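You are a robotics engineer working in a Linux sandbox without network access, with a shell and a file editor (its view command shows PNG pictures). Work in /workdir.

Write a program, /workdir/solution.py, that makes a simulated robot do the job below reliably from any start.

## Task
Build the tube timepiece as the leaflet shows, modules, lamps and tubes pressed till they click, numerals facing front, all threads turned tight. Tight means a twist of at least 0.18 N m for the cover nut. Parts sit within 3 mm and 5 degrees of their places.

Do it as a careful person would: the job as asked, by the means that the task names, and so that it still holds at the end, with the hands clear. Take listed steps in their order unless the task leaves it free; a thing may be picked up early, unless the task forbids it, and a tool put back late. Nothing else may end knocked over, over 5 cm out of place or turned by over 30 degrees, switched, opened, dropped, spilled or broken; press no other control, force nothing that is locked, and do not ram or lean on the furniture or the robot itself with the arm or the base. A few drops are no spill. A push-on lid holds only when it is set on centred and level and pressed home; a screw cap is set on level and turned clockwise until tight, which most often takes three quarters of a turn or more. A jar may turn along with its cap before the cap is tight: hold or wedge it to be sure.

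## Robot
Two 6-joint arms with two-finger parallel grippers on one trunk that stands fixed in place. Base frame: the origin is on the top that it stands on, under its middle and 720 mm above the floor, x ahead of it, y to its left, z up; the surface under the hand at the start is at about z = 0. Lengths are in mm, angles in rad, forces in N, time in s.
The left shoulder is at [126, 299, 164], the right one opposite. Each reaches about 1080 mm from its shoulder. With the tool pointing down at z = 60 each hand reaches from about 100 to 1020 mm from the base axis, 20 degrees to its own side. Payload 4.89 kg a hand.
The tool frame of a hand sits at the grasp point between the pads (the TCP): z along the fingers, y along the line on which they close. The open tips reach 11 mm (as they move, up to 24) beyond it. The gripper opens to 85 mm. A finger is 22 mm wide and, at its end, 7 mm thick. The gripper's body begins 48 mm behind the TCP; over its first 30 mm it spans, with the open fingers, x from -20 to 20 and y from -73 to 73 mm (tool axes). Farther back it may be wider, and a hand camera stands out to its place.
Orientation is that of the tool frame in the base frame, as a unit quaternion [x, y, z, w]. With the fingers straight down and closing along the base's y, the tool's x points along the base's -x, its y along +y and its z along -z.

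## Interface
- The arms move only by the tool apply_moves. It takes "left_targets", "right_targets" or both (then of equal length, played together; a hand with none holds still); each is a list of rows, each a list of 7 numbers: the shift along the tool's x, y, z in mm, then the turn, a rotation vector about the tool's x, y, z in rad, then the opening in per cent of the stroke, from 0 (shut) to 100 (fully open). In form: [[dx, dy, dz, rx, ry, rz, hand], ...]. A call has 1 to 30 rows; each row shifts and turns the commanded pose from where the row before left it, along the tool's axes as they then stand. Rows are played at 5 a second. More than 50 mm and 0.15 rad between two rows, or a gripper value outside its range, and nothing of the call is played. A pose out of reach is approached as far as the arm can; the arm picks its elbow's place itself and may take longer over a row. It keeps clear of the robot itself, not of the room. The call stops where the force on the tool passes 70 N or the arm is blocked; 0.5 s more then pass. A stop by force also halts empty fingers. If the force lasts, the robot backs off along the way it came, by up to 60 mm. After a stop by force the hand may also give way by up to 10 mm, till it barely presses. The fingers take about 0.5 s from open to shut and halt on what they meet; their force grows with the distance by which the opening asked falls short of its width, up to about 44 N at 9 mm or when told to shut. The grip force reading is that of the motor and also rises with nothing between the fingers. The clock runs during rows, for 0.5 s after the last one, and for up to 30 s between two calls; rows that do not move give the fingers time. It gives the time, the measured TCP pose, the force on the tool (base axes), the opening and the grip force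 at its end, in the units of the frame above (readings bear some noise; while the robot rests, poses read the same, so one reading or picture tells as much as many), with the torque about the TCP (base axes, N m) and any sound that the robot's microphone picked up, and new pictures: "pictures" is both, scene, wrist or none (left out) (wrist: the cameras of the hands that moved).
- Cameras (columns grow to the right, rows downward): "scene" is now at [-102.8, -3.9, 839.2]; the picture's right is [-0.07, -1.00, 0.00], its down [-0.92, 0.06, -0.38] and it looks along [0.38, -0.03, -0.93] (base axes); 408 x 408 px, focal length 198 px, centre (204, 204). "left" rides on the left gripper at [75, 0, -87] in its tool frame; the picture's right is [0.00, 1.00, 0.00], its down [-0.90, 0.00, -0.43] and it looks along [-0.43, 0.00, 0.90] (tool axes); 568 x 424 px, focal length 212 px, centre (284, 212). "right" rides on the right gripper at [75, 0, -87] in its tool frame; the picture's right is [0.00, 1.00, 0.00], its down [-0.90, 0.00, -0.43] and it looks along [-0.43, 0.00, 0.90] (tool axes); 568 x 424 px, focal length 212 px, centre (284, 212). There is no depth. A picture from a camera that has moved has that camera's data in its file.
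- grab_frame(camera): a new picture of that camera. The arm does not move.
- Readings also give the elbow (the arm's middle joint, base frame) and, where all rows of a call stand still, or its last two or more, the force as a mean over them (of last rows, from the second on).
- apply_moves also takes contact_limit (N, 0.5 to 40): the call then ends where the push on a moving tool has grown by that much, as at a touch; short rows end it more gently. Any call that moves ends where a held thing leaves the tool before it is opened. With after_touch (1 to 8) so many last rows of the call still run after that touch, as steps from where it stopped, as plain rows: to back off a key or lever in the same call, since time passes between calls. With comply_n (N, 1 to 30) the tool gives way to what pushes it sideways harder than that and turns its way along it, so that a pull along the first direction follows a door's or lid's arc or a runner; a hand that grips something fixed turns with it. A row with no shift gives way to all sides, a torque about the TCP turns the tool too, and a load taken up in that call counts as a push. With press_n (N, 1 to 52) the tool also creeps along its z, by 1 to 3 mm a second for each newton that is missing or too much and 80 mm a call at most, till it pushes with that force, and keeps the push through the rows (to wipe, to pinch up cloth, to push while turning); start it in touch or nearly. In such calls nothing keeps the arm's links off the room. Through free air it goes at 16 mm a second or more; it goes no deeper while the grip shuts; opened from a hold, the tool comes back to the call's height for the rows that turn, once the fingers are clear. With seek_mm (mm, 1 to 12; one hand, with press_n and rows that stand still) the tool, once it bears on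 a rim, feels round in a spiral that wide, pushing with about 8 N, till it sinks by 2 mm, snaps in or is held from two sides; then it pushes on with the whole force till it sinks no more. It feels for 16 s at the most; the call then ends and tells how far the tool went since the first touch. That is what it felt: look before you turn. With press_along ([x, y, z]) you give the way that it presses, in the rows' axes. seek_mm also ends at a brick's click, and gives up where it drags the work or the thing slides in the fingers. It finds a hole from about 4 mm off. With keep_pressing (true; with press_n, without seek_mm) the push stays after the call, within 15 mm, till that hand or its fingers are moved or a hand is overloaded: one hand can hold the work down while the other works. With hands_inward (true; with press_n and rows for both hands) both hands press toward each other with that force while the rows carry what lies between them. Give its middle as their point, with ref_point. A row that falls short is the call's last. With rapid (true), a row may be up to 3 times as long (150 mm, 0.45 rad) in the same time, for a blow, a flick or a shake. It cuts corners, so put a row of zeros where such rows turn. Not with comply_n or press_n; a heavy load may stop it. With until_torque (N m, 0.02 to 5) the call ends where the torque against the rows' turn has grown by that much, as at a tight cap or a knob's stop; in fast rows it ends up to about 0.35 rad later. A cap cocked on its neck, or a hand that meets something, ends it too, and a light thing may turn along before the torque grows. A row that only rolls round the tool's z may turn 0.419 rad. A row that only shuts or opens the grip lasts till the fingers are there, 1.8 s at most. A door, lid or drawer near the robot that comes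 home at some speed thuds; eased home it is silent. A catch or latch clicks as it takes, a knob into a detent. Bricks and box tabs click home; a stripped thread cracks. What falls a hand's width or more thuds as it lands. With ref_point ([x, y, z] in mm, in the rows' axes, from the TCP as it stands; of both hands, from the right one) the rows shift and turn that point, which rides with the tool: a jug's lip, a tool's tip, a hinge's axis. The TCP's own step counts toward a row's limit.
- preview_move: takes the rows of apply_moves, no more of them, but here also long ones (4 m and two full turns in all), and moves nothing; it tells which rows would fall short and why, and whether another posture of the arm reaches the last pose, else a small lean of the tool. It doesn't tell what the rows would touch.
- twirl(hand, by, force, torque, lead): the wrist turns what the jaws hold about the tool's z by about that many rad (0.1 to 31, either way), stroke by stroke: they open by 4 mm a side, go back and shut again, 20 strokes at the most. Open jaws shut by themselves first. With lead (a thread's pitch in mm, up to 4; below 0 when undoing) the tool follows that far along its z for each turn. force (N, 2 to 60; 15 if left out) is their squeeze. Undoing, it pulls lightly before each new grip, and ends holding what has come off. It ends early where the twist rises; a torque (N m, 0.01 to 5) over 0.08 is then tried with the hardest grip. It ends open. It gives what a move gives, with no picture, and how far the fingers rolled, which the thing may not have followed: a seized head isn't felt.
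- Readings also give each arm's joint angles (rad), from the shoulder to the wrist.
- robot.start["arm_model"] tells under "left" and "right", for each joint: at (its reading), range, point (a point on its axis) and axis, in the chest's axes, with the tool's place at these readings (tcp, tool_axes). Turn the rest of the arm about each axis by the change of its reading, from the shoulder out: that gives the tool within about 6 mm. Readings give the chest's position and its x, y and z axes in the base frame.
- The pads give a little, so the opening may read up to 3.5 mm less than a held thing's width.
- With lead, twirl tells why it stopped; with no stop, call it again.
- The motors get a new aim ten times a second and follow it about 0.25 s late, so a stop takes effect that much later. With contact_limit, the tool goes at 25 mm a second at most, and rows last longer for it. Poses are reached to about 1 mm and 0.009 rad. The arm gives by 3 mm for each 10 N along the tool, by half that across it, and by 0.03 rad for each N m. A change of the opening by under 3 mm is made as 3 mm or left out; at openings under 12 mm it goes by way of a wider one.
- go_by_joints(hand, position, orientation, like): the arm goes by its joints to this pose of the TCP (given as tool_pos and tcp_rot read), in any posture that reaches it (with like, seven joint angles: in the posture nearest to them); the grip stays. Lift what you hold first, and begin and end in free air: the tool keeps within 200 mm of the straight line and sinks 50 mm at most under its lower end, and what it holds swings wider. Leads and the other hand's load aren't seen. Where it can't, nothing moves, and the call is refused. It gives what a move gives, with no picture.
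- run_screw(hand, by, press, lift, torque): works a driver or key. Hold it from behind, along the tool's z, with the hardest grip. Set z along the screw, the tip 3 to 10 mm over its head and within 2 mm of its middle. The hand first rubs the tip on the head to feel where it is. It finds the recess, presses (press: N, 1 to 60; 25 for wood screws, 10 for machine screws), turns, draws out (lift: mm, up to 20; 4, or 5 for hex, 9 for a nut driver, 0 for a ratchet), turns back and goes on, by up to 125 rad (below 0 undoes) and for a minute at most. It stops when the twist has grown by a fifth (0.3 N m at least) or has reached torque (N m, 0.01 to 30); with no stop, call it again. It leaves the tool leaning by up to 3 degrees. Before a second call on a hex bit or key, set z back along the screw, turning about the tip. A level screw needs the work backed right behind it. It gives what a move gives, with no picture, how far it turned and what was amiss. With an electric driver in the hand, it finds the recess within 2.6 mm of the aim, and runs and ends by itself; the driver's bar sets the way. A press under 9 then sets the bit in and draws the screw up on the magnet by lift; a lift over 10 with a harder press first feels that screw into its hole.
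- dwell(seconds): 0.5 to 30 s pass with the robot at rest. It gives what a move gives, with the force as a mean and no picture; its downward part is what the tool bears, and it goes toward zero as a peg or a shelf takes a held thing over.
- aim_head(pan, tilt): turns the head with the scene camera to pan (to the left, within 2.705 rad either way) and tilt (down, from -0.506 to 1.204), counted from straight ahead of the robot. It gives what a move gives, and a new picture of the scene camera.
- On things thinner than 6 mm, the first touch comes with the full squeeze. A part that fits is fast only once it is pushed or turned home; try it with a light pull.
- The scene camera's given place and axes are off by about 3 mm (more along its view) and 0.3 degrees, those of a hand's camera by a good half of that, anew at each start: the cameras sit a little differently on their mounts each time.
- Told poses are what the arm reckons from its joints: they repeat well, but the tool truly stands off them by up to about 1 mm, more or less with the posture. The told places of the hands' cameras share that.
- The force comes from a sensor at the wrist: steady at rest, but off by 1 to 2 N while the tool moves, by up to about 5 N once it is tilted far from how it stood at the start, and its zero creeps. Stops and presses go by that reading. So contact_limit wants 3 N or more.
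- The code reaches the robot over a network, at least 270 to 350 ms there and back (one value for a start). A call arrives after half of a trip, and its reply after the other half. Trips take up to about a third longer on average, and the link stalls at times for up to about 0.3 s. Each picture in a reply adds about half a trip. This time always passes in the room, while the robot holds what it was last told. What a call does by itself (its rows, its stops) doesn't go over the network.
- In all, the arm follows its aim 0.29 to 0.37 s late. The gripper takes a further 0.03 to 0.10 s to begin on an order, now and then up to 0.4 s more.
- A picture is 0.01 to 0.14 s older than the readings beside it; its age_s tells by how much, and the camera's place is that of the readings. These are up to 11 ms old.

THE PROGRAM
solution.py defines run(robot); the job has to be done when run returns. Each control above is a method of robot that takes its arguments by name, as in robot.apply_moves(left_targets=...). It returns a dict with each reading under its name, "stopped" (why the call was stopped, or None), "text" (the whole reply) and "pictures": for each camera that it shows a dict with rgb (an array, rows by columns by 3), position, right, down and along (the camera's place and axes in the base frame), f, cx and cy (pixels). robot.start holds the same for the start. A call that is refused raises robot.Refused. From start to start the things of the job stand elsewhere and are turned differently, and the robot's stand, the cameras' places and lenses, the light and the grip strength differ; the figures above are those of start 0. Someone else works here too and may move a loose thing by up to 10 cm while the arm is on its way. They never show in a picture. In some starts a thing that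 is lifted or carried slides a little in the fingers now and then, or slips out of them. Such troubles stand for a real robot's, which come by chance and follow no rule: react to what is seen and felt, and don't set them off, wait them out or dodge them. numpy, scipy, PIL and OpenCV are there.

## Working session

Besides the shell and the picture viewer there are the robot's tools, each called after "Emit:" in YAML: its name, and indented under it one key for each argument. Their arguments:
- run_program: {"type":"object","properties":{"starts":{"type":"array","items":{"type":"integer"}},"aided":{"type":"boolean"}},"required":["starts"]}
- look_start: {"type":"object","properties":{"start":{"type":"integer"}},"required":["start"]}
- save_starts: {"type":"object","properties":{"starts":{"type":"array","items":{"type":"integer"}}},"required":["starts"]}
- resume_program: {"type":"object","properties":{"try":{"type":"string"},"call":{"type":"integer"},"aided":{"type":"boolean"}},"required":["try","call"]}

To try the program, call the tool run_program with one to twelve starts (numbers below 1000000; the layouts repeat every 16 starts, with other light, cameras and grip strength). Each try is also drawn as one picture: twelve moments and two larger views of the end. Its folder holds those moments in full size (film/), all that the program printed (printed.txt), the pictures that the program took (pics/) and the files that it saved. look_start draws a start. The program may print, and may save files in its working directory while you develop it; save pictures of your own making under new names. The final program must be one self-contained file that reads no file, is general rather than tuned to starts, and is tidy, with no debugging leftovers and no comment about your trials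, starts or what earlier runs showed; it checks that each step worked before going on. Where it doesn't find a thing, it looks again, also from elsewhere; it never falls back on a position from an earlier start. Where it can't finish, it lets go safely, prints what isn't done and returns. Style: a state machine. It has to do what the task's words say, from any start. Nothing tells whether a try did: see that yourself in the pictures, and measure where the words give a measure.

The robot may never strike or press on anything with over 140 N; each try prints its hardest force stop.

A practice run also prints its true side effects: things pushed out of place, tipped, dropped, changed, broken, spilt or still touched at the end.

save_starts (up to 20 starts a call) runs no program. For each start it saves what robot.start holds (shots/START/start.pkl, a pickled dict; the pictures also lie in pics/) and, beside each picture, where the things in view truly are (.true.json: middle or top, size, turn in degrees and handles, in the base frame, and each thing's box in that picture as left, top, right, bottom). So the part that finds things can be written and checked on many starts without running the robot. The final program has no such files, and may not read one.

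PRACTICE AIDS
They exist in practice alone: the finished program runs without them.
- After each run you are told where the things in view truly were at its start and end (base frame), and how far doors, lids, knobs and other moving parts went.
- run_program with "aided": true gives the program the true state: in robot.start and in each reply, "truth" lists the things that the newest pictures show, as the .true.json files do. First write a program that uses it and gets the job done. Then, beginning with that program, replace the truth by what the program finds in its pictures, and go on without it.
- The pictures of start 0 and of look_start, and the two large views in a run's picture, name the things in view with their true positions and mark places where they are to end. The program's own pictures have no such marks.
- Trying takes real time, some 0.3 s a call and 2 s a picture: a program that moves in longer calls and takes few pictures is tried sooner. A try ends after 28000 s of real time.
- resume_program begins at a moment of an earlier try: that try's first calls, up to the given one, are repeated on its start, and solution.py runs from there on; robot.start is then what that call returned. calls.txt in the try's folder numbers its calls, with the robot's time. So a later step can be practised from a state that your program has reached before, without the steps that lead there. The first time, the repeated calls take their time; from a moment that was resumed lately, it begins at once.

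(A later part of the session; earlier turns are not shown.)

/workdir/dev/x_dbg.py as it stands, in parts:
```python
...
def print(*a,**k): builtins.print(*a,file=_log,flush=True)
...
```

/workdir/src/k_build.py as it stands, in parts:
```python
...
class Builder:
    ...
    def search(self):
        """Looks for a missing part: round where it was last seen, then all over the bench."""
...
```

```bash
cd /workdir; cat src/d_body.py; sed -n 1,176p src/f_kit.py
```

```text
# ---------------------------------------------------------------- moving the robot

class Trouble(Exception):
    """A step did not go as it should; the state machine decides how to go on."""


class Blocked(Trouble):
    """The arm has no way to where it should go; it has not moved."""


def told_pose(reply, hand):
    return pose(reply[hand + '_tool_pos'], Rotation.from_quat(reply[hand + '_tcp_rot']).as_matrix())


def on_grid(tool):
    """The nearest pose that the arm can take: it moves in steps of 1 mm and half a degree."""
    result = pose(np.round(tool[:3, 3]), tool[:3, :3])
    if lean_of(tool @ DOWN) < 0.3:
        result[:3, :3] = (turn(Z, np.round(2 * yaw_of(tool @ DOWN)) / 2) @ DOWN)[:3, :3]
    return result


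class Arm:
    """One arm. It keeps track of the pose that it was last told to take."""
    GIVE = 0.35

    def __init__(self, robot, hand):
        self.robot, self.hand, self.reply = robot, hand, robot.start
        self.aim = self.measured
        self.opening = min(self.gap, 85.0)
        self.heard = []

    @property
    def measured(self):
        return told_pose(self.reply, self.hand)

    @property
    def joints(self):
        return np.delete(self.reply[self.hand + '_joint angles'], 2)

    @property
    def gap(self):
        return self.reply[self.hand + '_finger_gap']

    @property
    def force(self):
        return np.array(self.reply[self.hand + '_ft_force'])

    @property
    def twist(self):
        return self.reply[self.hand + '_torque'][2]

    @property
    def clicked(self):
        """Whether the last that was heard is a part snapping in, and not one popping out."""
        return self.heard[-1:] == ['snap']

    def rows(self, path):
        rows = []
        for start, goal in zip([self.aim, *path], path):
            step = inverse(start) @ goal
            spin = Rotation.from_matrix(step[:3, :3]).as_rotvec()
            rows.append([*step[:3, 3].tolist(), *spin.tolist(), float(min(self.opening / 0.85, 100))])
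        return {self.hand + '_targets': rows}

    def play(self, path, **options):
        """Plays the poses as rows. Returns why the arm stopped short, or None."""
        for first in range(0, len(path), 30):
            batch = path[first:first + 30]
            self.reply = self.robot.apply_moves(**self.rows(batch), **options)
            self.heard += re.findall('snap|pop', ' '.join(re.findall('heard: (.*)', self.reply['text'])))
            stop = self.reply['stopped']
            if stop and 'measured one' in stop:
                self.aim = self.measured
            elif stop:
                self.aim = self.nearest([self.aim, *batch])
            else:
                self.aim = batch[-1]
            if stop:
                return stop
        return None

    def nearest(self, path):
        fine = [tool for a, b in zip(path, path[1:]) for tool in [a, *straight(a, b, 0.25, 0.25)]]
        measured = self.measured
        return min(fine, key=lambda tool: distance(tool, measured) + angle_between(tool, measured))

    def near_aim(self, tolerance):
        return distance(self.aim, self.measured) < tolerance and angle_between(self.aim, self.measured) < tolerance / 2

    def follow(self, path):
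        """Goes along a path through free air and makes sure that it got there."""
        stop = self.play(path)
        if not stop and not self.near_aim(3):
            print('      lag',(self.measured-self.aim)[:3,3],angle_between(self.aim,self.measured),len(path))  #D
            stop = self.rest(2)
        if not stop and not self.near_aim(3) and self.near_aim(15):
            print('      off',(self.measured-self.aim)[:3,3],angle_between(self.aim,self.measured))  #D
            self.settle(self.aim)
        if stop or not self.near_aim(3):
            self.aim = self.measured
            raise Trouble(f'the {self.hand} arm stopped short: {stop or "it was held back"}')

    def line(self, goal, step=40.0):
        self.follow(straight(self.aim, goal, step))

    def rest(self, rows=1, **options):
        return self.play([self.aim] * rows, **options)

    def grip(self, opening):
        self.opening = opening
        self.rest()
        return self.gap

    def feel(self, goal, force=4.0, step=1.5):
        """Moves straight toward the goal until it touches. Returns whether it touched."""
        return bool(self.play(straight(self.aim, goal, step), contact_limit=force))

    def press(self, force, rows=5, **options):
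        """Pushes straight down and keeps the push."""
        along = (-self.aim[2, :3]).tolist()
        self.rest(rows, press_n=force, press_along=along, **options)
        drift = self.measured[:3, 3] - self.GIVE * max(self.force[2], 0) * Z - self.aim[:3, 3]
        self.aim = shifted(self.aim, drift if 'seek_mm' in options else drift * Z)

    def ease(self):
        """Takes the push off without leaving the touch."""
        self.play([shifted(self.aim, (self.measured - self.aim)[2, 3] * Z)] * 2)

    def settle(self, tool):
        """Takes a nearby pose as an absolute aim, which ends any doubt about the pose last told."""
        q = joints_for(self.hand, tool)
        like = np.insert(self.joints if q is None else q, 2, 0).tolist()
        try:
            self.reply = self.robot.go_by_joints(hand=self.hand, position=tool[:3, 3].tolist(), like=like,
                                                 orientation=Rotation.from_matrix(tool[:3, :3]).as_quat().tolist())
            self.aim = self.measured if self.reply['stopped'] else tool
        except self.robot.Refused:
            self.play(straight(self.aim, tool, 40))
            self.aim = self.aim if self.near_aim(3) else self.measured

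    def balks_at(self, path, beyond=()):
        """The first pose of a path, or of the stops beyond it, that the robot finds out of reach; else None."""
        stops = [*path[::-1 - len(path) // (30 - len(beyond))][::-1], *beyond]
        try:
            short = re.search(r'fall short: row (\d+)', self.robot.preview_move(**self.rows(stops))['text'])
        except self.robot.Refused:
            return None
        return stops[int(short[1]) - 1] if short else None


# ---------------------------------------------------------------- the kit

@dataclass
class Pinch:
    """Where the fingers may take a part: a point, the way they close, the width, and how low they may reach.

    One that is not firm serves only to set the part down elsewhere. A rough one takes it however it comes.
    To let go, the fingers open by the play.
    """
    point: tuple
    azimuth: float
    width: float
    floor: float
    cost: float = 0.0
    firm: bool = True
    elevation: float = 0.0
    rough: bool = False
    play: float = 9.0

    @property
    def release(self):
        return self.width + self.play


@dataclass(eq=False)
class Kind:
    """The shape of a thing. Its origin is at the middle of its foot, its front is toward -y.

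    It is found by its key colour. Period is the turn after which it looks the same, 0 if it is round.
    Tips are the turns about x at which it can lie, and entry is how far above its seat it meets the socket.
    """
    name: str
    key: str
    solids: list
    holes: tuple = ()
    period: int = 360
    tips: tuple = (0,)
    pinches: tuple = ()
    entry: float = 0.0
    glass: tuple = ()

    def edges(self, eye):
        return np.vstack([silhouette(solid, eye) for solid in self.solids if solid.edged]
                         + [hole for hole in self.holes if eye[2] > hole[0, 2]])

    def at(self, frame):
        return [solid.moved(frame) for solid in self.solids]

    @cached_property
    def corners(self):
        return np.vstack([solid.corners() for solid in (*self.solids, *self.glass)])

    @cached_property
    def points(self):
        return np.vstack([solid.points() for solid in (*self.solids, *self.glass)])

    @cached_property
    def middle(self):
        return (self.corners.min(0) + self.corners.max(0)) / 2

    @cached_property
    def keynote(self):
        """The middle of the part of it that has the key colour."""
        return next(solid for solid in self.solids if solid.colour == self.key).frame[:3, 3]

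    @cached_property
    def radius(self):
        return np.linalg.norm(self.corners - self.middle, axis=1).max()

    def lying(self, tip):
        """Its pose when it lies so on level ground, with its middle over the origin."""
        frame = turn(X, tip) @ pose(-self.middle)
        return shifted(frame, -carry(frame, self.corners)[:, 2].min() * Z)


def module(name, colour, length, plug, components, pinches):
    solids = [block(0, 0, plug, 6, 0, 7, 'black'), block(0, 0, length, 24, 7, 8.6, colour),
              block(2.8 - length / 2, -9.2, 5.6, 5.6, 8.6, 8.65, 'white', edged=False), *components]
    corner = segment((-length / 2, -4, 8.6), (8 - length / 2, -12, 8.6), X + Y, 'white')
    by_ends = Pinch((0, 0, 7.8), 0, length, -99, 30, firm=False)
    return Kind(name, colour, solids, (corner,), tips=(0, 35, -35, 113, -113, 180), pinches=(*pinches, by_ends), entry=7)


def all_round(width, length, *levels):
    """Pinches of a round part: from every side at some heights, each with its floor, and end to end.

    Only those at the first height are firm.
    """
    return (*[Pinch((0, 0, height), azimuth, width, floor, 10 * index, index == 0)
              for index, (height, floor) in enumerate(levels) for azimuth in range(0, 180, 15)],
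            *[Pinch((x, 0, length / 2), -90, length, -99, 150 + abs(x), False, 90) for x in (0, 7, -7)])


BOARD, ROW, BACK, HOLDER_TOP, SUNK = 27.6, -19.0, 24.0, 14.0, 7.0
TUBE_PLACES, LAMP_PLACES, STUD_PLACES = (-88, -62, -13, 13, 62, 88), (-37.5, 37.5), (-120, 120)
MODULE_PLACES = ((-75, 'red', 54.5, 39.4), (0, 'blue', 48.6, 31.4), (70, 'purple', 40.5, 23.4))
COVER_BORES = (*[(x, 11) for x in TUBE_PLACES], *[(x, 6.8) for x in LAMP_PLACES], *[(x, 3.6) for x in STUD_PLACES])

PLINTH = Kind('plinth', 'green', [
    block(0, 0, 272, 90, 0, 26, 'wood', edged=False), block(0, 0, 262, 80, 26, BOARD, 'green'),
    *[block(x, BACK, pad, 28.5, BOARD, BOARD + 0.1, colour) for x, colour, pad, _ in MODULE_PLACES],
    *[block(x, BACK, socket, 11.4, BOARD, 35.6, 'dark') for x, _, _, socket in MODULE_PLACES],
    *[cylinder(x, ROW, 11, BOARD, 36.6, 'white') for x in TUBE_PLACES],
    *[cylinder(x, ROW, 7, BOARD, 36.2, 'white') for x in LAMP_PLACES],
    *[cylinder(x, ROW, 3, BOARD, 51.6, edged=False) for x in STUD_PLACES]],
    (*[circle(x, ROW, 36.6, 3.9, 'black', 90, 140) for x in TUBE_PLACES],
     *[circle(x, ROW, 36.2, 2.5, 'black') for x in LAMP_PLACES]))
SUPPLY = module('supply module', 'red', 50, 33,
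                [block(12, 0, 16, 16, 8.6, 17, 'metal'), cylinder(-8, 2, 5, 8.6, 18.6, 'metal')],
                (Pinch((3.5, 1, 13), 0, 33, 9.6), Pinch((7, 0, 13), 90, 16, 9.6, 35)))
CONTROLLER = module('controller module', 'blue', 44, 25,
                    [block(8, 0, 20, 16, 8.6, 16.5, 'metal'), block(-10, 2, 8, 8, 8.6, 9.6, 'dark')],
                    (Pinch((8, 0, 13.5), 0, 20, 10.4), Pinch((4, 0, 13), 90, 16, 9.6, 15)))
TIMEKEEPER = module('timekeeper module', 'purple', 36, 17, [cylinder(5, 0, 9.6, 8.6, 16.7, 'metal')],
                    tuple(Pinch((5, 0, 13), azimuth, 19.4, 9.6, cost)
                          for azimuth, cost in ((0, 0), (90, 5), (45, 10), (135, 10))))
SPACER = Kind('spacer', 'brass', [cylinder(0, 0, 6.6, 0, 11.4, 'brass')],
              period=0, tips=(0, 90), pinches=all_round(13.4, 11.8, (7, 2), (9.5, -7)), entry=23)
COVER = Kind('cover', 'dark', [block(0, 0, 262, 38, 0, 4, 'dark', bores=COVER_BORES)],
             tuple(circle(x, 0, z, radius, 'any') for x, radius in COVER_BORES for z in (0, 4)), period=180,
             pinches=tuple(Pinch((x, 0, z), 90, 38, floor, abs(x) + cost, play=5) for x in (0, 25, -25)
                           for z, floor, cost in ((2, -7, 0), (2, -1.5, 35), (4.3, 0.8, 55))), entry=12)
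NUT = Kind('nut', 'cream', [cylinder(0, 0, 7, 0, 4.5, 'brass'), cylinder(0, 0, 12.6, 4.5, 14.6, 'cream')],
           (circle(0, 0, 14.6, 3.1, 'black'),), period=0, tips=(0, 90, 180), pinches=all_round(25.8, 14.6, (9.5, 2.5), (9.5, -7)),
           entry=8.6)
LAMP = Kind('lamp', 'orange', [cylinder(0, 0, 2, 0, 7, edged=False), cylinder(0, 0, 6, 7, 28.8, 'white'),
                               cylinder(0, 0, 2.7, 28.8, 40.5, 'orange')],
            period=0, tips=(90,), pinches=all_round(12.1, 42.5, (23, 16), (24, 8.5), (24, 6)), entry=7)
TUBE = Kind('tube', 'black', [
    cylinder(0, 0, 3.5, 0, 7, edged=False), cylinder(0, 0, 9.3, 7, 15, 'black'),
    cylinder(0, 0, 6.5, 15, 47.6, 'black', edged=False), cylinder(0, 0, 7.25, 47.6, 48, 'mica')],
    period=0, tips=(90,), pinches=all_round(18, 64, (46, 36.5), (38, 15)), entry=7.2,
    glass=(cylinder(0, 0, 9.1, 15, 64),))
TUBE_HOLDER = Kind('tube holder', 'grey', [block(0, 0, 190, 88, 0, HOLDER_TOP, 'grey')],
                   tuple(circle(x, y, HOLDER_TOP, radius, 'black') for y in (-26, 26)
                         for x, radius in ((-75, 5.9), (-25, 5.9), (25, 5.9), (75, 3.25))))
MODULE_HOLDER = Kind('module holder', 'grey', [block(0, 0, 215, 36, 0, HOLDER_TOP, 'grey')], period=180)
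COVER_REST = Kind('cover rest', 'brass', [block(0, 0, 184, 14, 0, 6, 'brass'),
                                          *[block(x, 0, 14, 50, 0, 12, 'brass') for x in (-85, 85)]], period=180)
SLOTS = {TUBE: lattice((-75, -25, 25), (-26, 26), [SUNK]), LAMP: lattice([75], (-26, 26), [SUNK]),
         SUPPLY: [(73, 0, SUNK)], CONTROLLER: [(3, 0, SUNK)], TIMEKEEPER: [(-75, 0, SUNK)]}
FULL_HOLDER = replace(TUBE_HOLDER, solids=TUBE_HOLDER.solids + [solid for slot in SLOTS[TUBE]
                                                                for solid in TUBE.at(pose(slot))])
MODULES = (SUPPLY, CONTROLLER, TIMEKEEPER)
TOPS = {PLINTH: (BOARD, 36.4), COVER: (4,), TUBE_HOLDER: (HOLDER_TOP,), MODULE_HOLDER: (HOLDER_TOP,)}
REST_TOP = 12.0

SEATS = [*[(kind, upright(x, BACK, 28.6)) for kind, (x, *_) in zip(MODULES, MODULE_PLACES)],
         *[(SPACER, upright(x, ROW, BOARD)) for x in STUD_PLACES], (COVER, upright(0, ROW, 39.6)),
         *[(NUT, upright(x, ROW, 43.6)) for x in STUD_PLACES], *[(LAMP, upright(x, ROW, 29.4)) for x in LAMP_PLACES],
         *[(TUBE, upright(x, ROW, 29.7)) for x in TUBE_PLACES]]
KIT = Counter(kind for kind, _ in SEATS)


@dataclass(eq=False)
class Thing:
    """A thing on the bench. Merit tells how well it fits the pictures; touched, that it may have slid since."""
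    kind: Kind
    frame: np.ndarray
    merit: float = 0.0
    seated: bool = False
    touched: bool = False

    @property
    def middle(self):
        return carry(self.frame, self.kind.middle)

    @property
    def bottom(self):
        return carry(self.frame, self.kind.corners)[:, 2].min()


def solids_of(things, glass=False):
    return [solid.moved(thing.frame) for thing in things for solid in (*thing.kind.solids, *thing.kind.glass * glass)]
```

```bash
cd /workdir; grep -n "^\[check\|^press_home\|^align\|^take\|^review" runs/051_start100/log.txt | cut -c1-110 | sed -n 10,50p; cat dev/x_dbg.py | head -80
```

```text
378:[check] t 1149.2 call 601 cpu 0.0 
408:[check] t 1211.0 call 637 cpu 0.0 
451:press_home: the tube does not go home
481:press_home: the tube does not go home
615:press_home: the tube does not go home
643:align: the tube does not go in
708:[check] t 1836.3 call 969 cpu 0.0 
735:[check] t 1924.8 call 1009 cpu 0.0 
760:[check] t 1988.8 call 1043 cpu 0.0 
785:[check] t 2052.7 call 1077 cpu 0.0 
845:take: the left arm stopped short: stopped in row 2 (left hand): the held thing left the tool; the commande
854:review: the plinth does not show
863:review: the plinth does not show
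898:take: the tube does not come free
907:review: the plinth does not show
926:take: the tube does not come free
943:take: the tube does not come free
957:take: the tube does not come free
971:take: the tube does not come free
987:take: the tube does not come free
999:take: the fingers did not close on the tube
1014:take: the tube does not come free
1032:take: the tube does not come free


import pickle, time, traceback
np.set_printoptions(precision=2, suppress=True, linewidth=200)
import builtins
_log=open('log.txt','w')
def print(*a,**k): builtins.print(*a,file=_log,flush=True)
def pack(solids): return [(s.frame,s.half,s.radius) for s in solids]
_shoot=Cell.shoot; _count=[0]; _last=[None]
def shoot(self):
    shot=_shoot(self); a=self.arm; c=self.chart
    pickle.dump(dict(hand=shot.hand,pic=shot.picture,blockers=pack(shot.blockers),aim=a.aim,measured=a.measured,truth=_truth[0],gap=a.gap,lenses=self.lenses,taken=_builder[0].taken,pinch=_builder[0].grasp and _builder[0].grasp.pinch.point,bench=(c.bench.far,c.bench.left),things=[(t.kind.name,t.frame,t.merit,t.seated) for t in c.things],load=c.load and c.things.index(c.load),held=c.held,t=a.reply['time_s']),open('s%03d.pkl'%_count[0],'wb'))
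    print('   shot',_count[0],shot.hand,'t',a.reply['time_s'],a.aim[:3,3],'yaw %.0f lean %.0f'%(yaw_of(a.aim@DOWN),lean_of(a.aim@DOWN)),flush=True); _count[0]+=1
    if _truth[0] and c.load:
        F=a.measured@_builder[0].taken; mid=carry(F,c.load.kind.middle); name=_names[c.load.kind]
        T=sorted([t for t in _truth[0] if t['name']==name],key=lambda t:np.linalg.norm(t['centre']-mid))
        if T: t=T[0]; print('      TRUE',name,'off(tool)',((t['centre']-mid)@a.measured[:3,:3]).round(1),'dyaw %.0f'%wrap(t['yaw']-yaw_of(F)),'tilt %s/%.0f'%(t['tilt'],lean_of(F)))
        else: print('      TRUE none')
    return shot
Cell.shoot=shoot
_states=open('states.pkl','wb'); _raw=open('raw.pkl','wb')
_KINDS={k.name:k for k in list(globals().values()) if isinstance(k,Kind)}
def _plain(o,memo):
    if isinstance(o,Kind): return ('#kind',o.name)
    if isinstance(o,Spy): return ('#robot',)
    if type(o).__name__ in ('Builder','Cell','Arm','Chart','Bench','Thing','Grasp','Pinch'):
        if id(o) in memo: return ('#ref',id(o))
        memo[id(o)]=1
        return ('#obj',id(o),type(o).__name__,{k:_plain(v,memo) for k,v in vars(o).items()})
    if isinstance(o,dict): return {k:_plain(v,memo) for k,v in o.items() if k not in('pictures','truth','text','arm_model')}
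    if isinstance(o,(list,tuple)): return type(o)(_plain(v,memo) for v in o)
    return o
def _revive(o,memo,robot):
    if isinstance(o,tuple) and o and isinstance(o[0],str) and o[0][0]=='#':
        if o[0]=='#kind': return _KINDS[o[1]]
        if o[0]=='#robot': return robot
        if o[0]=='#ref': return memo[o[1]]
        r=memo[o[1]]=object.__new__(globals()[o[2]]); r.__dict__.update({k:_revive(v,memo,robot) for k,v in o[3].items()}); return r
    if isinstance(o,dict): return {k:_revive(v,memo,robot) for k,v in o.items()}
    if isinstance(o,(list,tuple)): return type(o)(_revive(v,memo,robot) for v in o)
    return o
def _trace(name):
    f=getattr(Builder,name)
    def g(self):
        t0=time.process_time()
        pickle.dump((_calls[0],name,_plain(self,{})),_states); _states.flush()
        if 'STOP' in globals() and STOP(self,name): print('STOP'); self.open=[]; return None
        try: return f(self)
        finally:
            th=self.thing; x=''
            if name in('survey',): x='; '.join('%s %s y%.0f t%.0f m%.2f'%(t.kind.name[:8],t.frame[:3,3].round(),yaw_of(t.frame),lean_of(t.frame),t.merit) for t in self.chart.things)
            if name in('locate','read_tube'): x='%s %s y%.0f t%.0f m%.2f'%(th.kind.name,th.frame[:3,3],yaw_of(th.frame),lean_of(th.frame),th.merit)
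            if name[:4]=='plan' and self.grasp and self.open: G=self.grasp; x='%s seat %s cost %.0f lean %.0f/%.0f open %.0f'%(G.hand,self.seat,G.cost,lean_of(th.frame@inverse(G.held)@DOWN),lean_of(self.place@inverse(G.held)@DOWN),G.opening)
            if name not in('choose','bring','align','set_in','release','press_home','fetch','face_front'): print('['+name+']','t',self.arm.reply['time_s'],'call',_calls[0],'cpu %.1f'%(time.process_time()-t0),x)
    g.__name__=name; setattr(Builder,name,g)
for _n in 'prepare survey choose search locate read_tube plan plan_detour plan_turn plan_rough plan_anew fetch take back_out bring align press_board set_down set_in press_home face_front screw release check recover review lay_aside stand_up'.split(): _trace(_n)
_calls=[0]; _truth=[None]; _builder=[None]
_names={SUPPLY:'supply module',CONTROLLER:'controller module',TIMEKEEPER:'timekeeper module',SPACER:'cover spacer',COVER:'clock cover',NUT:'cover nut',LAMP:'dot lamp',TUBE:'digit tube'}
class Spy:
    def __init__(s,r): s.r=r; s.start=r.start; s.Refused=r.Refused
    def __getattr__(s,n):
        def f(**k):
            _calls[0]+=1
            try: rep=getattr(s.r,n)(**k); t=rep['text']
            except s.Refused as e:
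                pickle.dump((_calls[0],n,k,{'text':'REFUSED %s'%e}),_raw); print('      ! REFUSED',n,_calls[0],e); raise
            pickle.dump((_calls[0],n,k,{a:b for a,b in rep.items() if a not in('pictures','truth')}),_raw); _raw.flush()
            if n!='preview_move' and (rep.get('stopped') and 'force on the tool changed' not in rep['stopped'] or 'heard' in t): print('      !',n,_calls[0],rep.get('stopped'),re.findall(r'heard: (.*)',t))
            if k.get('pictures') and rep.get('truth'): _truth[0]=rep['truth']['things'] if isinstance(rep['truth'],dict) and 'things' in rep['truth'] else rep['truth']
            return rep
        return f
def run(robot):
    _builder[0]=Builder(Spy(robot))
    try:
        if 'SNAP' in globals():
            call,name,plain=pickle.loads(__import__('base64').b64decode(SNAP)); b=_builder[0]=_revive(plain,{},Spy(robot)); _calls[0]=call
            if 'patch' in globals(): name=patch(b) or name
            b.prepare,first=(lambda: (b.__dict__.pop('prepare'),getattr(b,name))[1]),None
        _builder[0].run()
    except Exception: print(traceback.format_exc()[-2500:]); builtins.print(traceback.format_exc()[-200:])
```

```bash
cd /workdir; sed -n 409,482p runs/051_start100/log.txt | sed 's/^ *//' | cut -c1-150
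```

```text
[locate] t 1211.0 call 637 cpu 0.0 tube [289.11 329.66   7.  ] y-111 t0 m0.00
shot 90 right t 1219.2 [267. 335. 112.] yaw -15 lean 3
mark 1.13 at 227
[read_tube] t 1219.2 call 641 cpu 0.3 tube [291.34 330.34   7.  ] y-132 t0 m0.00
[plan] t 1219.2 call 641 cpu 0.1 right seat 10 cost 6 lean 0/0 open 31
shot 91 right t 1224.5 [291. 330. 123.] yaw -42 lean 0
hover 0.8175376034426994 [-0.46  0.38  0.  ] 0.0
weight 0.4
[take] t 1233.2 call 652 cpu 0.0 
shot 92 right t 1245.3 [157. -82. 146.] yaw 150 lean 0
TRUE digit tube off(tool) [-0.7 -0.2 -0.2] dyaw 0 tilt 0/0
load 0.55 0.29 [-4.22 -0.56 -0.22] [-0.  -5.7  0. ] gap 18.0
host 0.87 [-1.29  0.83 -0.62] -0.0 
shot 93 right t 1250.5 [154. -81. 103.] yaw 149 lean 6
TRUE digit tube off(tool) [0.7 0.4 0. ] dyaw 1 tilt 6/0
load 0.62 0.31 [ 0.09 -0.04 -0.  ] [-0.   0.3 -0. ] gap 18.0
host 0.90 [ 0.25  0.28 -0.63] -0.0 
miss 0.27 [184.21   4.52  -0.79] 59.38
peck 0 touch 8.0 height 8.2 [1.9 0.7 3. ] [] [ 0.02 -1.07]
shot 94 right t 1267.8 [154. -81. 103.] yaw 149 lean 6
TRUE digit tube off(tool) [ 0.9  0.1 -1.3] dyaw 1 tilt 5/1
load 0.55 0.32 [-0.54 -0.08 -0.03] [-0.   0.3  0. ] gap 18.0
host 0.83 [ 0.09 -0.3   0.29] -0.0 
miss 0.91 [184.3    4.22  -0.5 ] 59.36
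shot 95 right t 1271.4 [155. -81. 103.] yaw 149 lean 5
TRUE digit tube off(tool) [ 0.6 -0.  -0.2] dyaw 1 tilt 5/0
load 0.54 0.31 [-0.57 -0.11 -0.04] [0.  0.3 0. ] gap 18.0
host 0.88 [ 0.21  0.17 -0.38] -0.1 
miss 0.42 [184.52   4.4   -0.87] 59.25
peck 1 touch 7.4 height 7.4 [ 0.2 -0.4  4. ] [] [ 0.64 -0.38]
shot 96 right t 1288.6 [156. -81. 103.] yaw 149 lean 5
TRUE digit tube off(tool) [ 0.7  0.2 -1.2] dyaw 1 tilt 5/0
load 0.53 0.31 [-0.93 -0.16 -0.04] [ 0.   0.1 -0. ] gap 18.0
host 0.83 [-0.13 -0.    0.64] 0.1 
miss 0.06 [184.38   4.39  -0.24] 59.31
peck 2 touch 10.9 height 6.4 [-0.1 -0.3  3.7] [] [0.9 0.5]
ends [ 29.8 -30.1] []
press 18 height 6.4 [-2.5 -1.5 17.1] []
press 25 height 6.3 [-3.7 -2.7 27. ] []
press 32 height 6.2 [-5.3 -3.1 32. ] []
press 39 height 5.5 [-7.5 -1.9 37.2] []
press 46 height 2.4 [-11.3   1.7  41.3] []
press_home: the tube does not go home
[recover] t 1333.6 call 697 cpu 0.0 
[back_out] t 1337.2 call 699 cpu 0.0 
shot 97 right t 1341.1 [155. -81. 104.] yaw 149 lean 6
TRUE digit tube off(tool) [ 1.   0.3 -4.3] dyaw -0 tilt 12/1
load 0.36 0.39 [0.51 0.23 0.02] [-0.   0.1 -0. ] gap 18.0
host 0.88 [ 1.18 -1.   -0.56] 0.6 
miss 1.09 [185.57   3.39  -0.8 ] 59.94
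shot 98 right t 1344.9 [156. -81. 103.] yaw 150 lean 6
TRUE digit tube off(tool) [ 1.2  0.3 -4.2] dyaw -1 tilt 13/1
load 0.41 0.39 [0.43 0.05 0.01] [-0.   0.1  0. ] gap 18.0
host 0.84 [-0.27  0.07  0.6 ] 0.2 
miss 0.24 [185.3    3.47  -0.2 ] 60.12
peck 3 touch 8.5 height 6.4 [-1.5  2.4  5.6] [] [0.88 0.97]
shot 99 right t 1364.1 [156. -82. 146.] yaw 150 lean 6
TRUE digit tube off(tool) [ 1.3  0.8 -3.9] dyaw -1 tilt 12/0
load 0.36 0.37 [0.71 0.1  0.03] [-0.   0.1  0. ] gap 18.0
host 0.85 [ 0.06 -0.37 -0.3 ] -0.0 
shot 100 right t 1369.7 [155. -81. 103.] yaw 150 lean 6
TRUE digit tube off(tool) [ 0.9 -0.  -3.2] dyaw -1 tilt 13/1
load 0.44 0.39 [ 0.07 -0.27 -0.01] [0.  0.1 0. ] gap 18.0
host 0.84 [ 0.3  -0.11 -0.13] -0.1 
miss 0.19 [185.66   2.99  -0.63] 60.05
peck 4 touch 7.6 height 3.9 [-0.4  0.5  5.3] [] [-0.03  0.59]
ends [ 30.1 -29.9] []
press 18 height 3.7 [-2.5 -2.6 18.5] []
press 25 height 3.6 [-3.4 -2.3 26.6] []
press 32 height 3.4 [-4.7 -1.9 29.9] []
press 39 height 2.1 [-8.7  1.6 38.5] []
press 46 height -2.2 [-13.6   7.4  40.7] []
press_home: the tube does not go home
[recover] t 1417.7 call 734 cpu 0.0 
```

```bash
cd /workdir; cat > dev/tl.py <<'E'
import re,glob,sys
import numpy as np
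n=0
for f in sorted(glob.glob('runs/0*_start*/log.txt')):
    L=open(f).read().split('\n')
    for i,l in enumerate(L):
        if l.strip().startswith('load ') and 'TRUE' in L[i-1] and 'none' not in L[i-1]:
            v=[np.array(x.split(),float) for x in re.findall(r'\[([^\]]*)\]',l)]
            m=re.search(r'TRUE (.*) off\(tool\) \[(.*)\] dyaw (\S+) tilt (\S+)/(\S+)',L[i-1])
            off=np.array(m[2].split(),float); tt,bt=float(m[4]),float(m[5]); n+=1
            first=any(x.startswith('[take') for x in L[i-4:i-1])
            if abs(v[1][1])>3 or (first and (abs(tt-bt)>2.5 or np.abs(off).max()>2)):
                print(f[5:-8],i,L[i-2].split()[1],'F' if first else '-',m[1][:10],off,'tilt true/bel',tt,bt,'| est',l.split()[1],v[0].round(1),v[1])
print(n)
E
python3 dev/tl.py | cut -c1-170 | head -70
```

```text
045_start18 295 73 F dot lamp [64.9 36.3 52.5] tilt true/bel 0.0 1.0 | est 0.66 [-0.1 -0.3  0.1] [-0.  -0.2  0. ]
045_start28 38 15 F supply mod [-3.4 -0.  -0.9] tilt true/bel 1.0 1.0 | est 0.88 [-4.  -0.2 -0.1] [-0.1  0.2  0.4]
045_start28 184 52 F cover nut [  0.1   0.1 -39.4] tilt true/bel 1.0 0.0 | est 0.06 [ 0.7 -0.4  0. ] [-0. -0.  0.]
045_start29 156 44 F clock cove [-26.7  -0.5   0. ] tilt true/bel 1.0 1.0 | est 0.43 [-0.1  0.4  1.1] [ 0.  -0.2  0.2]
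045_start29 293 72 F dot lamp [ 64.6 -37.5  51.8] tilt true/bel 0.0 0.0 | est 0.73 [-0.   0.4  0. ] [0.1 0.1 0. ]
046_start33 77 20 F controller [-0.8 -1.1 -0.2] tilt true/bel 1.0 0.0 | est 0.83 [ 1.4 -1.   0. ] [ 0.   6.  -0.2]
046_start33 81 21 - controller [-1.  -0.  -0.1] tilt true/bel 6.0 1.0 | est 0.63 [ 1.1  0.6 -0.3] [-0.   5.9  0.2]
046_start33 103 25 - controller [-0.9  0.1 -0.6] tilt true/bel 6.0 1.0 | est 0.66 [-1.3  0.1  0. ] [ 0.  -6.  -0.1]
046_start33 113 27 - controller [-0.8  0.6 -0.6] tilt true/bel 6.0 1.0 | est 0.58 [-1.4  0.2  0.1] [ 0. -6. -0.]
046_start33 234 55 F cover nut [-0.2 -0.2 -4.4] tilt true/bel 0.0 0.0 | est 0.59 [-3.4 -0.3 -0.1] [-0. -0.  0.]
046_start34 73 21 - controller [-1.6  0.2  2.1] tilt true/bel 0.0 0.0 | est 0.62 [ 1.5  0.7 -0. ] [-0.   6.1  0.1]
046_start34 78 22 - controller [-0.9  0.4  2.1] tilt true/bel 6.0 6.0 | est 0.73 [1.6 0.7 0. ] [ 0.   6.1 -0. ]
046_start34 641 128 F digit tube [ 1.2  0.2 -4.2] tilt true/bel 0.0 0.0 | est 0.78 [ 0.1 -0.1 -0.1] [-0.   0.4 -0. ]
046_start40 51 15 F supply mod [-2.9  0.6 -1.6] tilt true/bel 2.0 1.0 | est 0.87 [-2.7  0.  -0.1] [-0.   0.  -0.1]
046_start40 403 81 F digit tube [-0.2 -0.1 -0.6] tilt true/bel 0.0 0.0 | est 0.69 [-4.2 -0.5 -0.2] [ 0.  -5.7 -0. ]
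046_start40 423 85 - digit tube [0.8 0.9 0.5] tilt true/bel 6.0 0.0 | est 0.59 [-5.3  0.1 -0.7] [ 0. -6. -0.]
046_start40 460 92 - digit tube [-0.2  0.1  0.5] tilt true/bel 6.0 0.0 | est 0.60 [4.4 0.  0.2] [0.  5.8 0. ]
046_start40 465 93 - digit tube [0.  0.2 0.6] tilt true/bel 1.0 6.0 | est 0.59 [4.5 0.  0.2] [-0.   5.8 -0. ]
046_start42 519 102 F digit tube [-0.   0.1 -0.2] tilt true/bel 0.0 0.0 | est 0.63 [-4.4  0.5 -0.2] [-0.  -5.8  0. ]
046_start42 523 103 - digit tube [ 1.3 -0.1 -0.1] tilt true/bel 6.0 0.0 | est 0.59 [ 4.5 -0.2  0.2] [-0.   5.8 -0. ]
046_start42 528 104 - digit tube [ 1.2 -0.6  0.5] tilt true/bel 0.0 6.0 | est 0.75 [ 4.8 -0.2  0.2] [0.  6.1 0. ]
046_start42 533 105 - digit tube [ 1.5 -0.5  0.4] tilt true/bel 0.0 6.0 | est 0.70 [ 4.7 -0.3  0.2] [0. 6. 0.]
046_start44 82 22 - controller [-0.4 -0.6 -0.7] tilt true/bel 0.0 1.0 | est 0.74 [ 1.2  0.3 -0. ] [-0.   6.   0.2]
046_start45 503 103 F digit tube [ 0.3 -0.  -0. ] tilt true/bel 1.0 1.0 | est 0.64 [-4.4  0.1 -0.2] [-0.  -5.8  0. ]
046_start45 507 104 - digit tube [ 1.4 -0.4  0.5] tilt true/bel 6.0 0.0 | est 0.72 [ 4.4 -0.3  0.3] [0.  5.7 0. ]
046_start45 512 105 - digit tube [ 1.  -0.2  0.1] tilt true/bel 0.0 6.0 | est 0.62 [ 4.8 -0.2  0.2] [0.  5.8 0. ]
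046_start45 517 106 - digit tube [ 1.2 -0.2  0.1] tilt true/bel 0.0 6.0 | est 0.70 [ 4.9 -0.2  0.2] [0.  5.9 0. ]
050_start90 111 28 F supply mod [-3.5  0.4 -1.7] tilt true/bel 1.0 1.0 | est 0.85 [-3.4  0.7 -0.1] [ 0.  -0.   0.9]
051_start100 86 23 - controller [-1.   0.5 -0.5] tilt true/bel 1.0 1.0 | est 0.81 [ 0.8  0.3 -0. ] [-0.   6.   0.4]
051_start100 419 92 F digit tube [-0.7 -0.2 -0.2] tilt true/bel 0.0 0.0 | est 0.55 [-4.2 -0.6 -0.2] [-0.  -5.7  0. ]
051_start101 80 22 F controller [-0.5 -0.6  2.5] tilt true/bel 0.0 0.0 | est 0.77 [ 2.8 -1.6  0.1] [-0.   6.   0.2]
051_start101 180 43 F cover spac [-0.7  0.1 -0.5] tilt true/bel 0.0 1.0 | est 0.96 [-0.4  0.2  0. ] [ 0. -6. -0.]
051_start103 377 79 F digit tube [-0.4  0.1  0.5] tilt true/bel 0.0 0.0 | est 0.49 [-3.9  0.3 -0.2] [-0.  -5.8  0. ]
051_start103 403 84 - digit tube [ 0.2 -0.1 -0.2] tilt true/bel 6.0 0.0 | est 0.54 [ 4.1 -0.3  0.2] [-0.  6. -0.]
051_start103 408 85 - digit tube [ 0.6 -0.2  0.3] tilt true/bel 0.0 6.0 | est 0.58 [ 4.4 -0.3  0.2] [0. 6. 0.]
051_start104 134 32 - cover spac [-1.  -0.3 -0.3] tilt true/bel 0.0 0.0 | est 0.96 [-0.6 -0.   0.1] [-0. -6.  0.]
051_start105 373 78 F digit tube [-0.2  0.3 -0.6] tilt true/bel 1.0 1.0 | est 0.65 [-4.3 -0.2 -0.3] [-0.  -5.7  0. ]
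051_start106 80 21 - controller [-0.2 -0.6  0.1] tilt true/bel 0.0 0.0 | est 0.69 [-1.1 -0.   0.3] [ 0. -6. -0.]
051_start106 90 23 - controller [-0.3  0.4 -0.3] tilt true/bel 1.0 0.0 | est 0.70 [-1.1 -0.   0.3] [ 0. -6.  0.]
051_start110 168 43 F clock cove [-0.4  0.6  4. ] tilt true/bel 2.0 2.0 | est 0.81 [-0.1  0.1  5.3] [ 0.  -0.3  0. ]
051_start111 152 38 F cover spac [-1.   0.2 -0.9] tilt true/bel 1.0 1.0 | est 0.73 [-0.4 -0.5  0. ] [ 0. -6. -0.]
051_start96 169 42 - cover spac [-1.2  0.2 -0.9] tilt true/bel 1.0 1.0 | est 0.92 [-0.5  0.  -0. ] [-0. -6.  0.]
051_start99 148 35 - cover spac [-0.9  0.1 -0.6] tilt true/bel 1.0 1.0 | est 0.96 [-0.7  0.  -0. ] [-0. -6.  0.]
1299
```

```bash
cd /workdir; cat dev/c3.py | cut -c1-220 | head -40; sed -n 1,275p src/e_see.py | grep -n "^def \|^class \|    def " 
```

```text
exec(open('/workdir/dev/lib.py').read()); exec(open('/workdir/dev/shots.py').read())
def why(hand,tool):
    q=joints_for(hand,tool); S=forward(hand,q)[1]; O=forward(HANDS[hand=='right'],PARKED)[1]; N=list(LINKS)
    g=np.where(MAY_MEET,gaps(S,S)-RADII[:,None]-RADII,999); i,j=np.unravel_index(g.argmin(),g.shape)
    h=gaps(S,O)-RADII[:,None]-RADII; k,l=np.unravel_index(h.argmin(),h.shape)
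    m=gaps(S,MAST[:,:3])-RADII[:,None]-MAST[:,3]; a,b=np.unravel_index(m.argmin(),m.shape)
    return 'q %s self %.0f %s-%s other %.0f %s-%s mast %.0f %s-%d'%(q,g.min(),N[LINK_OF[i]],N[LINK_OF[j]],h.min(),N[LINK_OF[k]],N[LINK_OF[l]],m.min(),N[LINK_OF[a]],b)
import re
def shot_after(run,line,state='[locate]',nth=1):
    L=open('/workdir/runs/%s/log.txt'%run).read().split('\n'); n=None
    for l in L[line:]:
        if l.startswith('   shot'): n=int(l.split()[1])
        if l.startswith(state):
            nth-=1
            if not nth: return n,l
def pic_of(run,n,kind=None,w=90,k=3,at=None):
    d=load('/workdir/runs/%s/s%03d.pkl'%(run,n)); v=shotview(d); T=things_of(d)
    return draw(v,edge_items(v,[t for t in T if t.kind is kind]),k,around(v,at,w))
6:class Paint:
34:def tones(image):
40:def within(values, band, softness):
44:def camera_pose(picture):
49:def outline(points, tangents, outward, colour):
54:def moved_edges(edges, frame):
59:def segment(start, end, outward, colour):
67:def circle(x, y, z, radius, colour, middle=0.0, span=180.0):
74:def silhouette(solid, eye):
94:def fill(image, pixels, value):
99:def hand_solids(gap):
109:def rod(start, end, radius):
115:def robot_solids(joints, looking=None):
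126:class View:
129:    def __init__(self, picture, frame, blockers=(), zoom=1.0):
137:    def eye(self):
140:    def pixels(self, in_camera):
143:    def project(self, points):
146:    def ground(self, pixels, height):
152:    def inside(self, pixels, margin=3):
156:    def scale(self, point):
160:    def sample(self, pixels):
165:    def look_up(self, layer, points):
170:    def covered(self, solids, margin=0):
181:    def balance(self, bench, solids):
189:    def paint(self, colour):
199:    def shows(self, points, solids=(), margin=0.6):
214:    def across(self, edges, relative):
223:    def contrast(self, pixels, normals, tints):
229:    def match(self, edges, relative, reach):
244:def nudge(params):
249:def register(sights, spreads, reaches=(3.0, 2.0, 1.25)):
263:        def misses(trial):
```

```bash
cd /workdir; sed -n 95,275p src/e_see.py
```

```text
    hull = cv2.convexHull(np.round(16 * np.clip(pixels, -3e4, 3e4)).astype(np.int32))
    cv2.fillConvexPoly(image, hull, value, shift=4)


def hand_solids(gap):
    """The gripper in the tool's frame, a little too large, for telling what it hides."""
    tip, solids = tip_reach(gap), [block(0, 0, 42, 110, -110, -58), block(0, 0, 30, 90, -60, -49)]
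    for side in (1, -1):
        for length, width, bottom, top in ((23, 8, tip - 14, tip + 0.5), (23, 15, tip - 39, tip - 10),
                                           (32, 30, -70, tip - 40)):
            solids.append(block(0, side * (gap + width - 0.6) / 2, length, width, bottom, top))
    return solids


def rod(start, end, radius):
    axis = (end - start) / np.linalg.norm(end - start)
    frame = pose((start + end) / 2, Rotation.align_vectors([axis], [Z])[0].as_matrix())
    return Solid(frame, (radius, radius, np.linalg.norm(end - start) / 2 + radius), radius)


def robot_solids(joints, looking=None):
    """The mast and both arms, but for the hand whose camera is looking."""
    solids = [cylinder(0, 0, 48, 0, 60), block(-30, 0, 160, 60, 60, 100), rod(MAST[3, :3], MAST[-6, :3], 32)]
    for hand in HANDS:
        spheres = forward(hand, joints[hand])[1]
        solids.append(cylinder(*spheres[0, :2], 77, 0, 50))
        for link in range(1, list(LINKS).index('gripper') if hand == looking else len(LINKS)):
            solids.append(rod(*spheres[LINK_OF == link][[0, -1]], RADII[LINK_OF == link][0] + 6))
    return solids


class View:
    """A picture with the pose of its camera and the parts of the robot that stand in its way."""

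    def __init__(self, picture, frame, blockers=(), zoom=1.0):
        self.image = cv2.GaussianBlur(picture['rgb'].astype(np.float32), (0, 0), 0.55)
        self.focal, self.centre = zoom * picture['f'], np.array([picture['cx'], picture['cy']]) - 0.5
        self.frame, self.blockers = frame, list(blockers)
        self.clear = ~self.covered(self.blockers)
        self.tones, self.paints = tones(cv2.GaussianBlur(self.image, (0, 0), 0.5)), {}

    @property
    def eye(self):
        return self.frame[:3, 3]

    def pixels(self, in_camera):
        return self.centre + self.focal * in_camera[..., :2] / np.maximum(in_camera[..., 2:], 1e-3)

    def project(self, points):
        return self.pixels(carry(inverse(self.frame), points))

    def ground(self, pixels, height):
        """Where the rays through these pixels meet a level plane."""
        flat = (np.asarray(pixels, float) - self.centre) / self.focal
        rays = np.concatenate([flat, np.ones_like(flat[..., :1])], axis=-1) @ self.frame[:3, :3].T
        return self.eye + rays * (height - self.eye[2]) / np.minimum(rays[..., 2:], -1e-3)

    def inside(self, pixels, margin=3):
        size = np.array(self.image.shape[1::-1]) - 1
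        return np.all((pixels > margin) & (pixels < size - margin), axis=-1)

    def scale(self, point):
        """Pixels to the millimetre at this point."""
        return self.focal / max(carry(inverse(self.frame), point)[2], 20)

    def sample(self, pixels):
        where = np.moveaxis(pixels[..., ::-1], -1, 0)
        return np.stack([ndimage.map_coordinates(self.image[..., channel], where, order=1, mode='nearest')
                         for channel in range(3)], axis=-1)

    def look_up(self, layer, points):
        """The values of a layer over the picture at these points, and zero outside of the picture."""
        where = np.moveaxis(self.project(points)[..., ::-1], -1, 0)
        return ndimage.map_coordinates(layer.astype(np.float32), where, order=1)

    def covered(self, solids, margin=0):
        """The pixels that these solids cover."""
        mask = np.zeros(self.image.shape[:2], np.uint8)
        for solid in solids:
            points = carry(inverse(self.frame), solid.corners())
            if points[:, 2].min() < 5:
                points = carry(inverse(self.frame), solid.points())
            if np.any(points[:, 2] > 5):
                fill(mask, self.pixels(points[points[:, 2] > 5]), 1)
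        return cv2.dilate(mask, np.ones((2 * margin + 1,) * 2, np.uint8)) > 0

    def balance(self, bench, solids):
        """Takes out the cast and brightness of the picture by the bare mat and bench in it."""
        pixels = np.argwhere((self.clear & ~self.covered(solids, 2))[::5, ::5])[:, ::-1] * 5
        points = self.ground(pixels, 0)
        off = self.tones[pixels[:, 1], pixels[:, 0]] - np.where(bench.on_mat(points)[:, None], MAT_TONE, BENCH_TONE)
        bare = bench.holds(points, -25)
        self.tones = self.tones - np.median(off[bare] if bare.sum() > 30 else off, axis=0).astype(np.float32)

    def paint(self, colour):
        """How well each pixel agrees with a colour, from 0 to 1."""
        if colour not in self.paints:
            paint, (red, blue, brightness) = PAINTS[colour], np.moveaxis(self.tones, -1, 0)
            saturation = np.hypot(red, blue)
            self.paints[colour] = np.minimum.reduce([
                within(np.degrees(np.arctan2(blue, red)), paint.hue, 10), within(brightness, paint.brightness, 0.25),
                within(saturation, paint.saturation, 0.01 + 0.25 * saturation), self.clear]).astype(np.float32)
        return self.paints[colour]

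    def shows(self, points, solids=(), margin=0.6):
        """Which points are in the picture with nothing in the way."""
        seen = self.inside(self.project(points))
        clutter, rays = Clutter([*self.blockers, *solids], hollow=True), self.eye - points
        lengths = np.linalg.norm(rays, axis=1)
        travelled = np.full(len(points), 2.5)
        for _ in range(45):
            open_ = np.flatnonzero(seen & (travelled < lengths - 25))
            if not len(open_):
                break
            room = clutter.distances(points[open_] + rays[open_] * (travelled / lengths)[open_, None])
            seen[open_] = room > np.minimum(margin, 0.1 * travelled[open_] - 0.3)
            travelled[open_] += np.maximum(room, 1.2)
        return seen

    def across(self, edges, relative):
        """The edges' pixels and their outward normals in the picture."""
        points = carry(relative, edges[:, :3])
        pixels = self.pixels(points)
        along = self.pixels(points + 0.1 * edges[:, 3:6] @ relative[:3, :3].T) - pixels
        out = self.pixels(points + 0.1 * edges[:, 6:9] @ relative[:3, :3].T) - pixels
        normals = along[:, ::-1] * (1, -1) / (np.linalg.norm(along, axis=1, keepdims=True) + 1e-9)
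        return pixels, normals * np.where((normals * out).sum(1, keepdims=True) < 0, -1, 1)

    def contrast(self, pixels, normals, tints):
        """How strongly the picture steps across each row of edge samples, in the way that its tint asks."""
        inner, outer = self.sample(pixels - 0.6 * normals), self.sample(pixels + 0.6 * normals)
        step = (inner - outer) / ((inner + outer).mean((-1, -2), keepdims=True) / 2 + 25)
        return np.where(np.any(tints != 0, axis=-1), (step * tints).sum(-1), np.sqrt((step ** 2).mean(-1)))

    def match(self, edges, relative, reach):
        """Looks across each edge sample for the step in the picture: its pixel, normal and weight."""
        pixels, normals = self.across(edges, relative)
        offsets = np.arange(-reach - 0.25, reach + 0.3, 0.25)
        response = self.contrast(pixels[:, None] + offsets[:, None] * normals[:, None], normals[:, None],
                                 edges[:, None, 9:])
        middle, before, after = response[:, 1:-1], response[:, :-2], response[:, 2:]
        peaks = np.where((middle >= before) & (middle > after), middle, 0)
        best = np.argmax(np.minimum(peaks, 0.25 + 0.1 * peaks) * np.exp(-0.5 * (offsets[1:-1] / reach) ** 2), axis=1)
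        rows = np.arange(len(edges))
        low, top, high = before[rows, best], middle[rows, best], after[rows, best]
        shift = offsets[best + 1] + np.clip(0.125 * (low - high) / np.minimum(low - 2 * top + high, -1e-6), -0.2, 0.2)
        return pixels + shift[:, None] * normals, normals, np.clip((peaks[rows, best] - 0.025) / 0.08, 0, 1)


def nudge(params):
    """A small motion from three shifts in mm and three turns in degrees."""
    return pose(params[:3], Rotation.from_rotvec(np.radians(params[3:6])).as_matrix())


def register(sights, spreads, reaches=(3.0, 2.0, 1.25)):
    """Fits parameters so that edges fall on the steps in the pictures.

    A sight is a view, its edges and a function from the parameters to the edges' frame as the camera
    has it. Spreads say how far each parameter may be expected to stray from zero. Returns the
    parameters, the share of edges that were found in place and how far each parameter is in doubt.
    """
    spreads = np.array(spreads, float)
    params, free = np.zeros(len(spreads)), np.flatnonzero(spreads)
    prior = np.diag(spreads[free] ** -2.0)
    for reach in reaches:
        matches = [view.match(edges, relative(params), reach) for view, edges, relative in sights]
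        strengths = np.concatenate([strength for _, _, strength in matches])

        def misses(trial):
            return np.concatenate([((view.pixels(carry(relative(trial), edges[:, :3])) - found) * normals).sum(1)
                                   for (view, edges, relative), (found, normals, _) in zip(sights, matches)])

        for tolerance in (reach / 2, reach / 3, reach / 4):
            miss = misses(params)
            slopes = np.column_stack([(misses(params + 0.01 * np.eye(len(params))[i]) - miss) / 0.01 for i in free])
            weights = strengths / (1 + (miss / tolerance) ** 2) / 0.6 ** 2
            normal = slopes.T @ (slopes * weights[:, None]) + prior
            params[free] -= np.linalg.solve(normal, slopes.T @ (weights * miss) + prior @ params[free])
    doubt = np.zeros(len(spreads))
    doubt[free] = np.sqrt(np.diag(np.linalg.inv(normal)))
    return params, float(np.mean((np.abs(misses(params)) < 0.7) & (strengths > 0.25))), doubt
```

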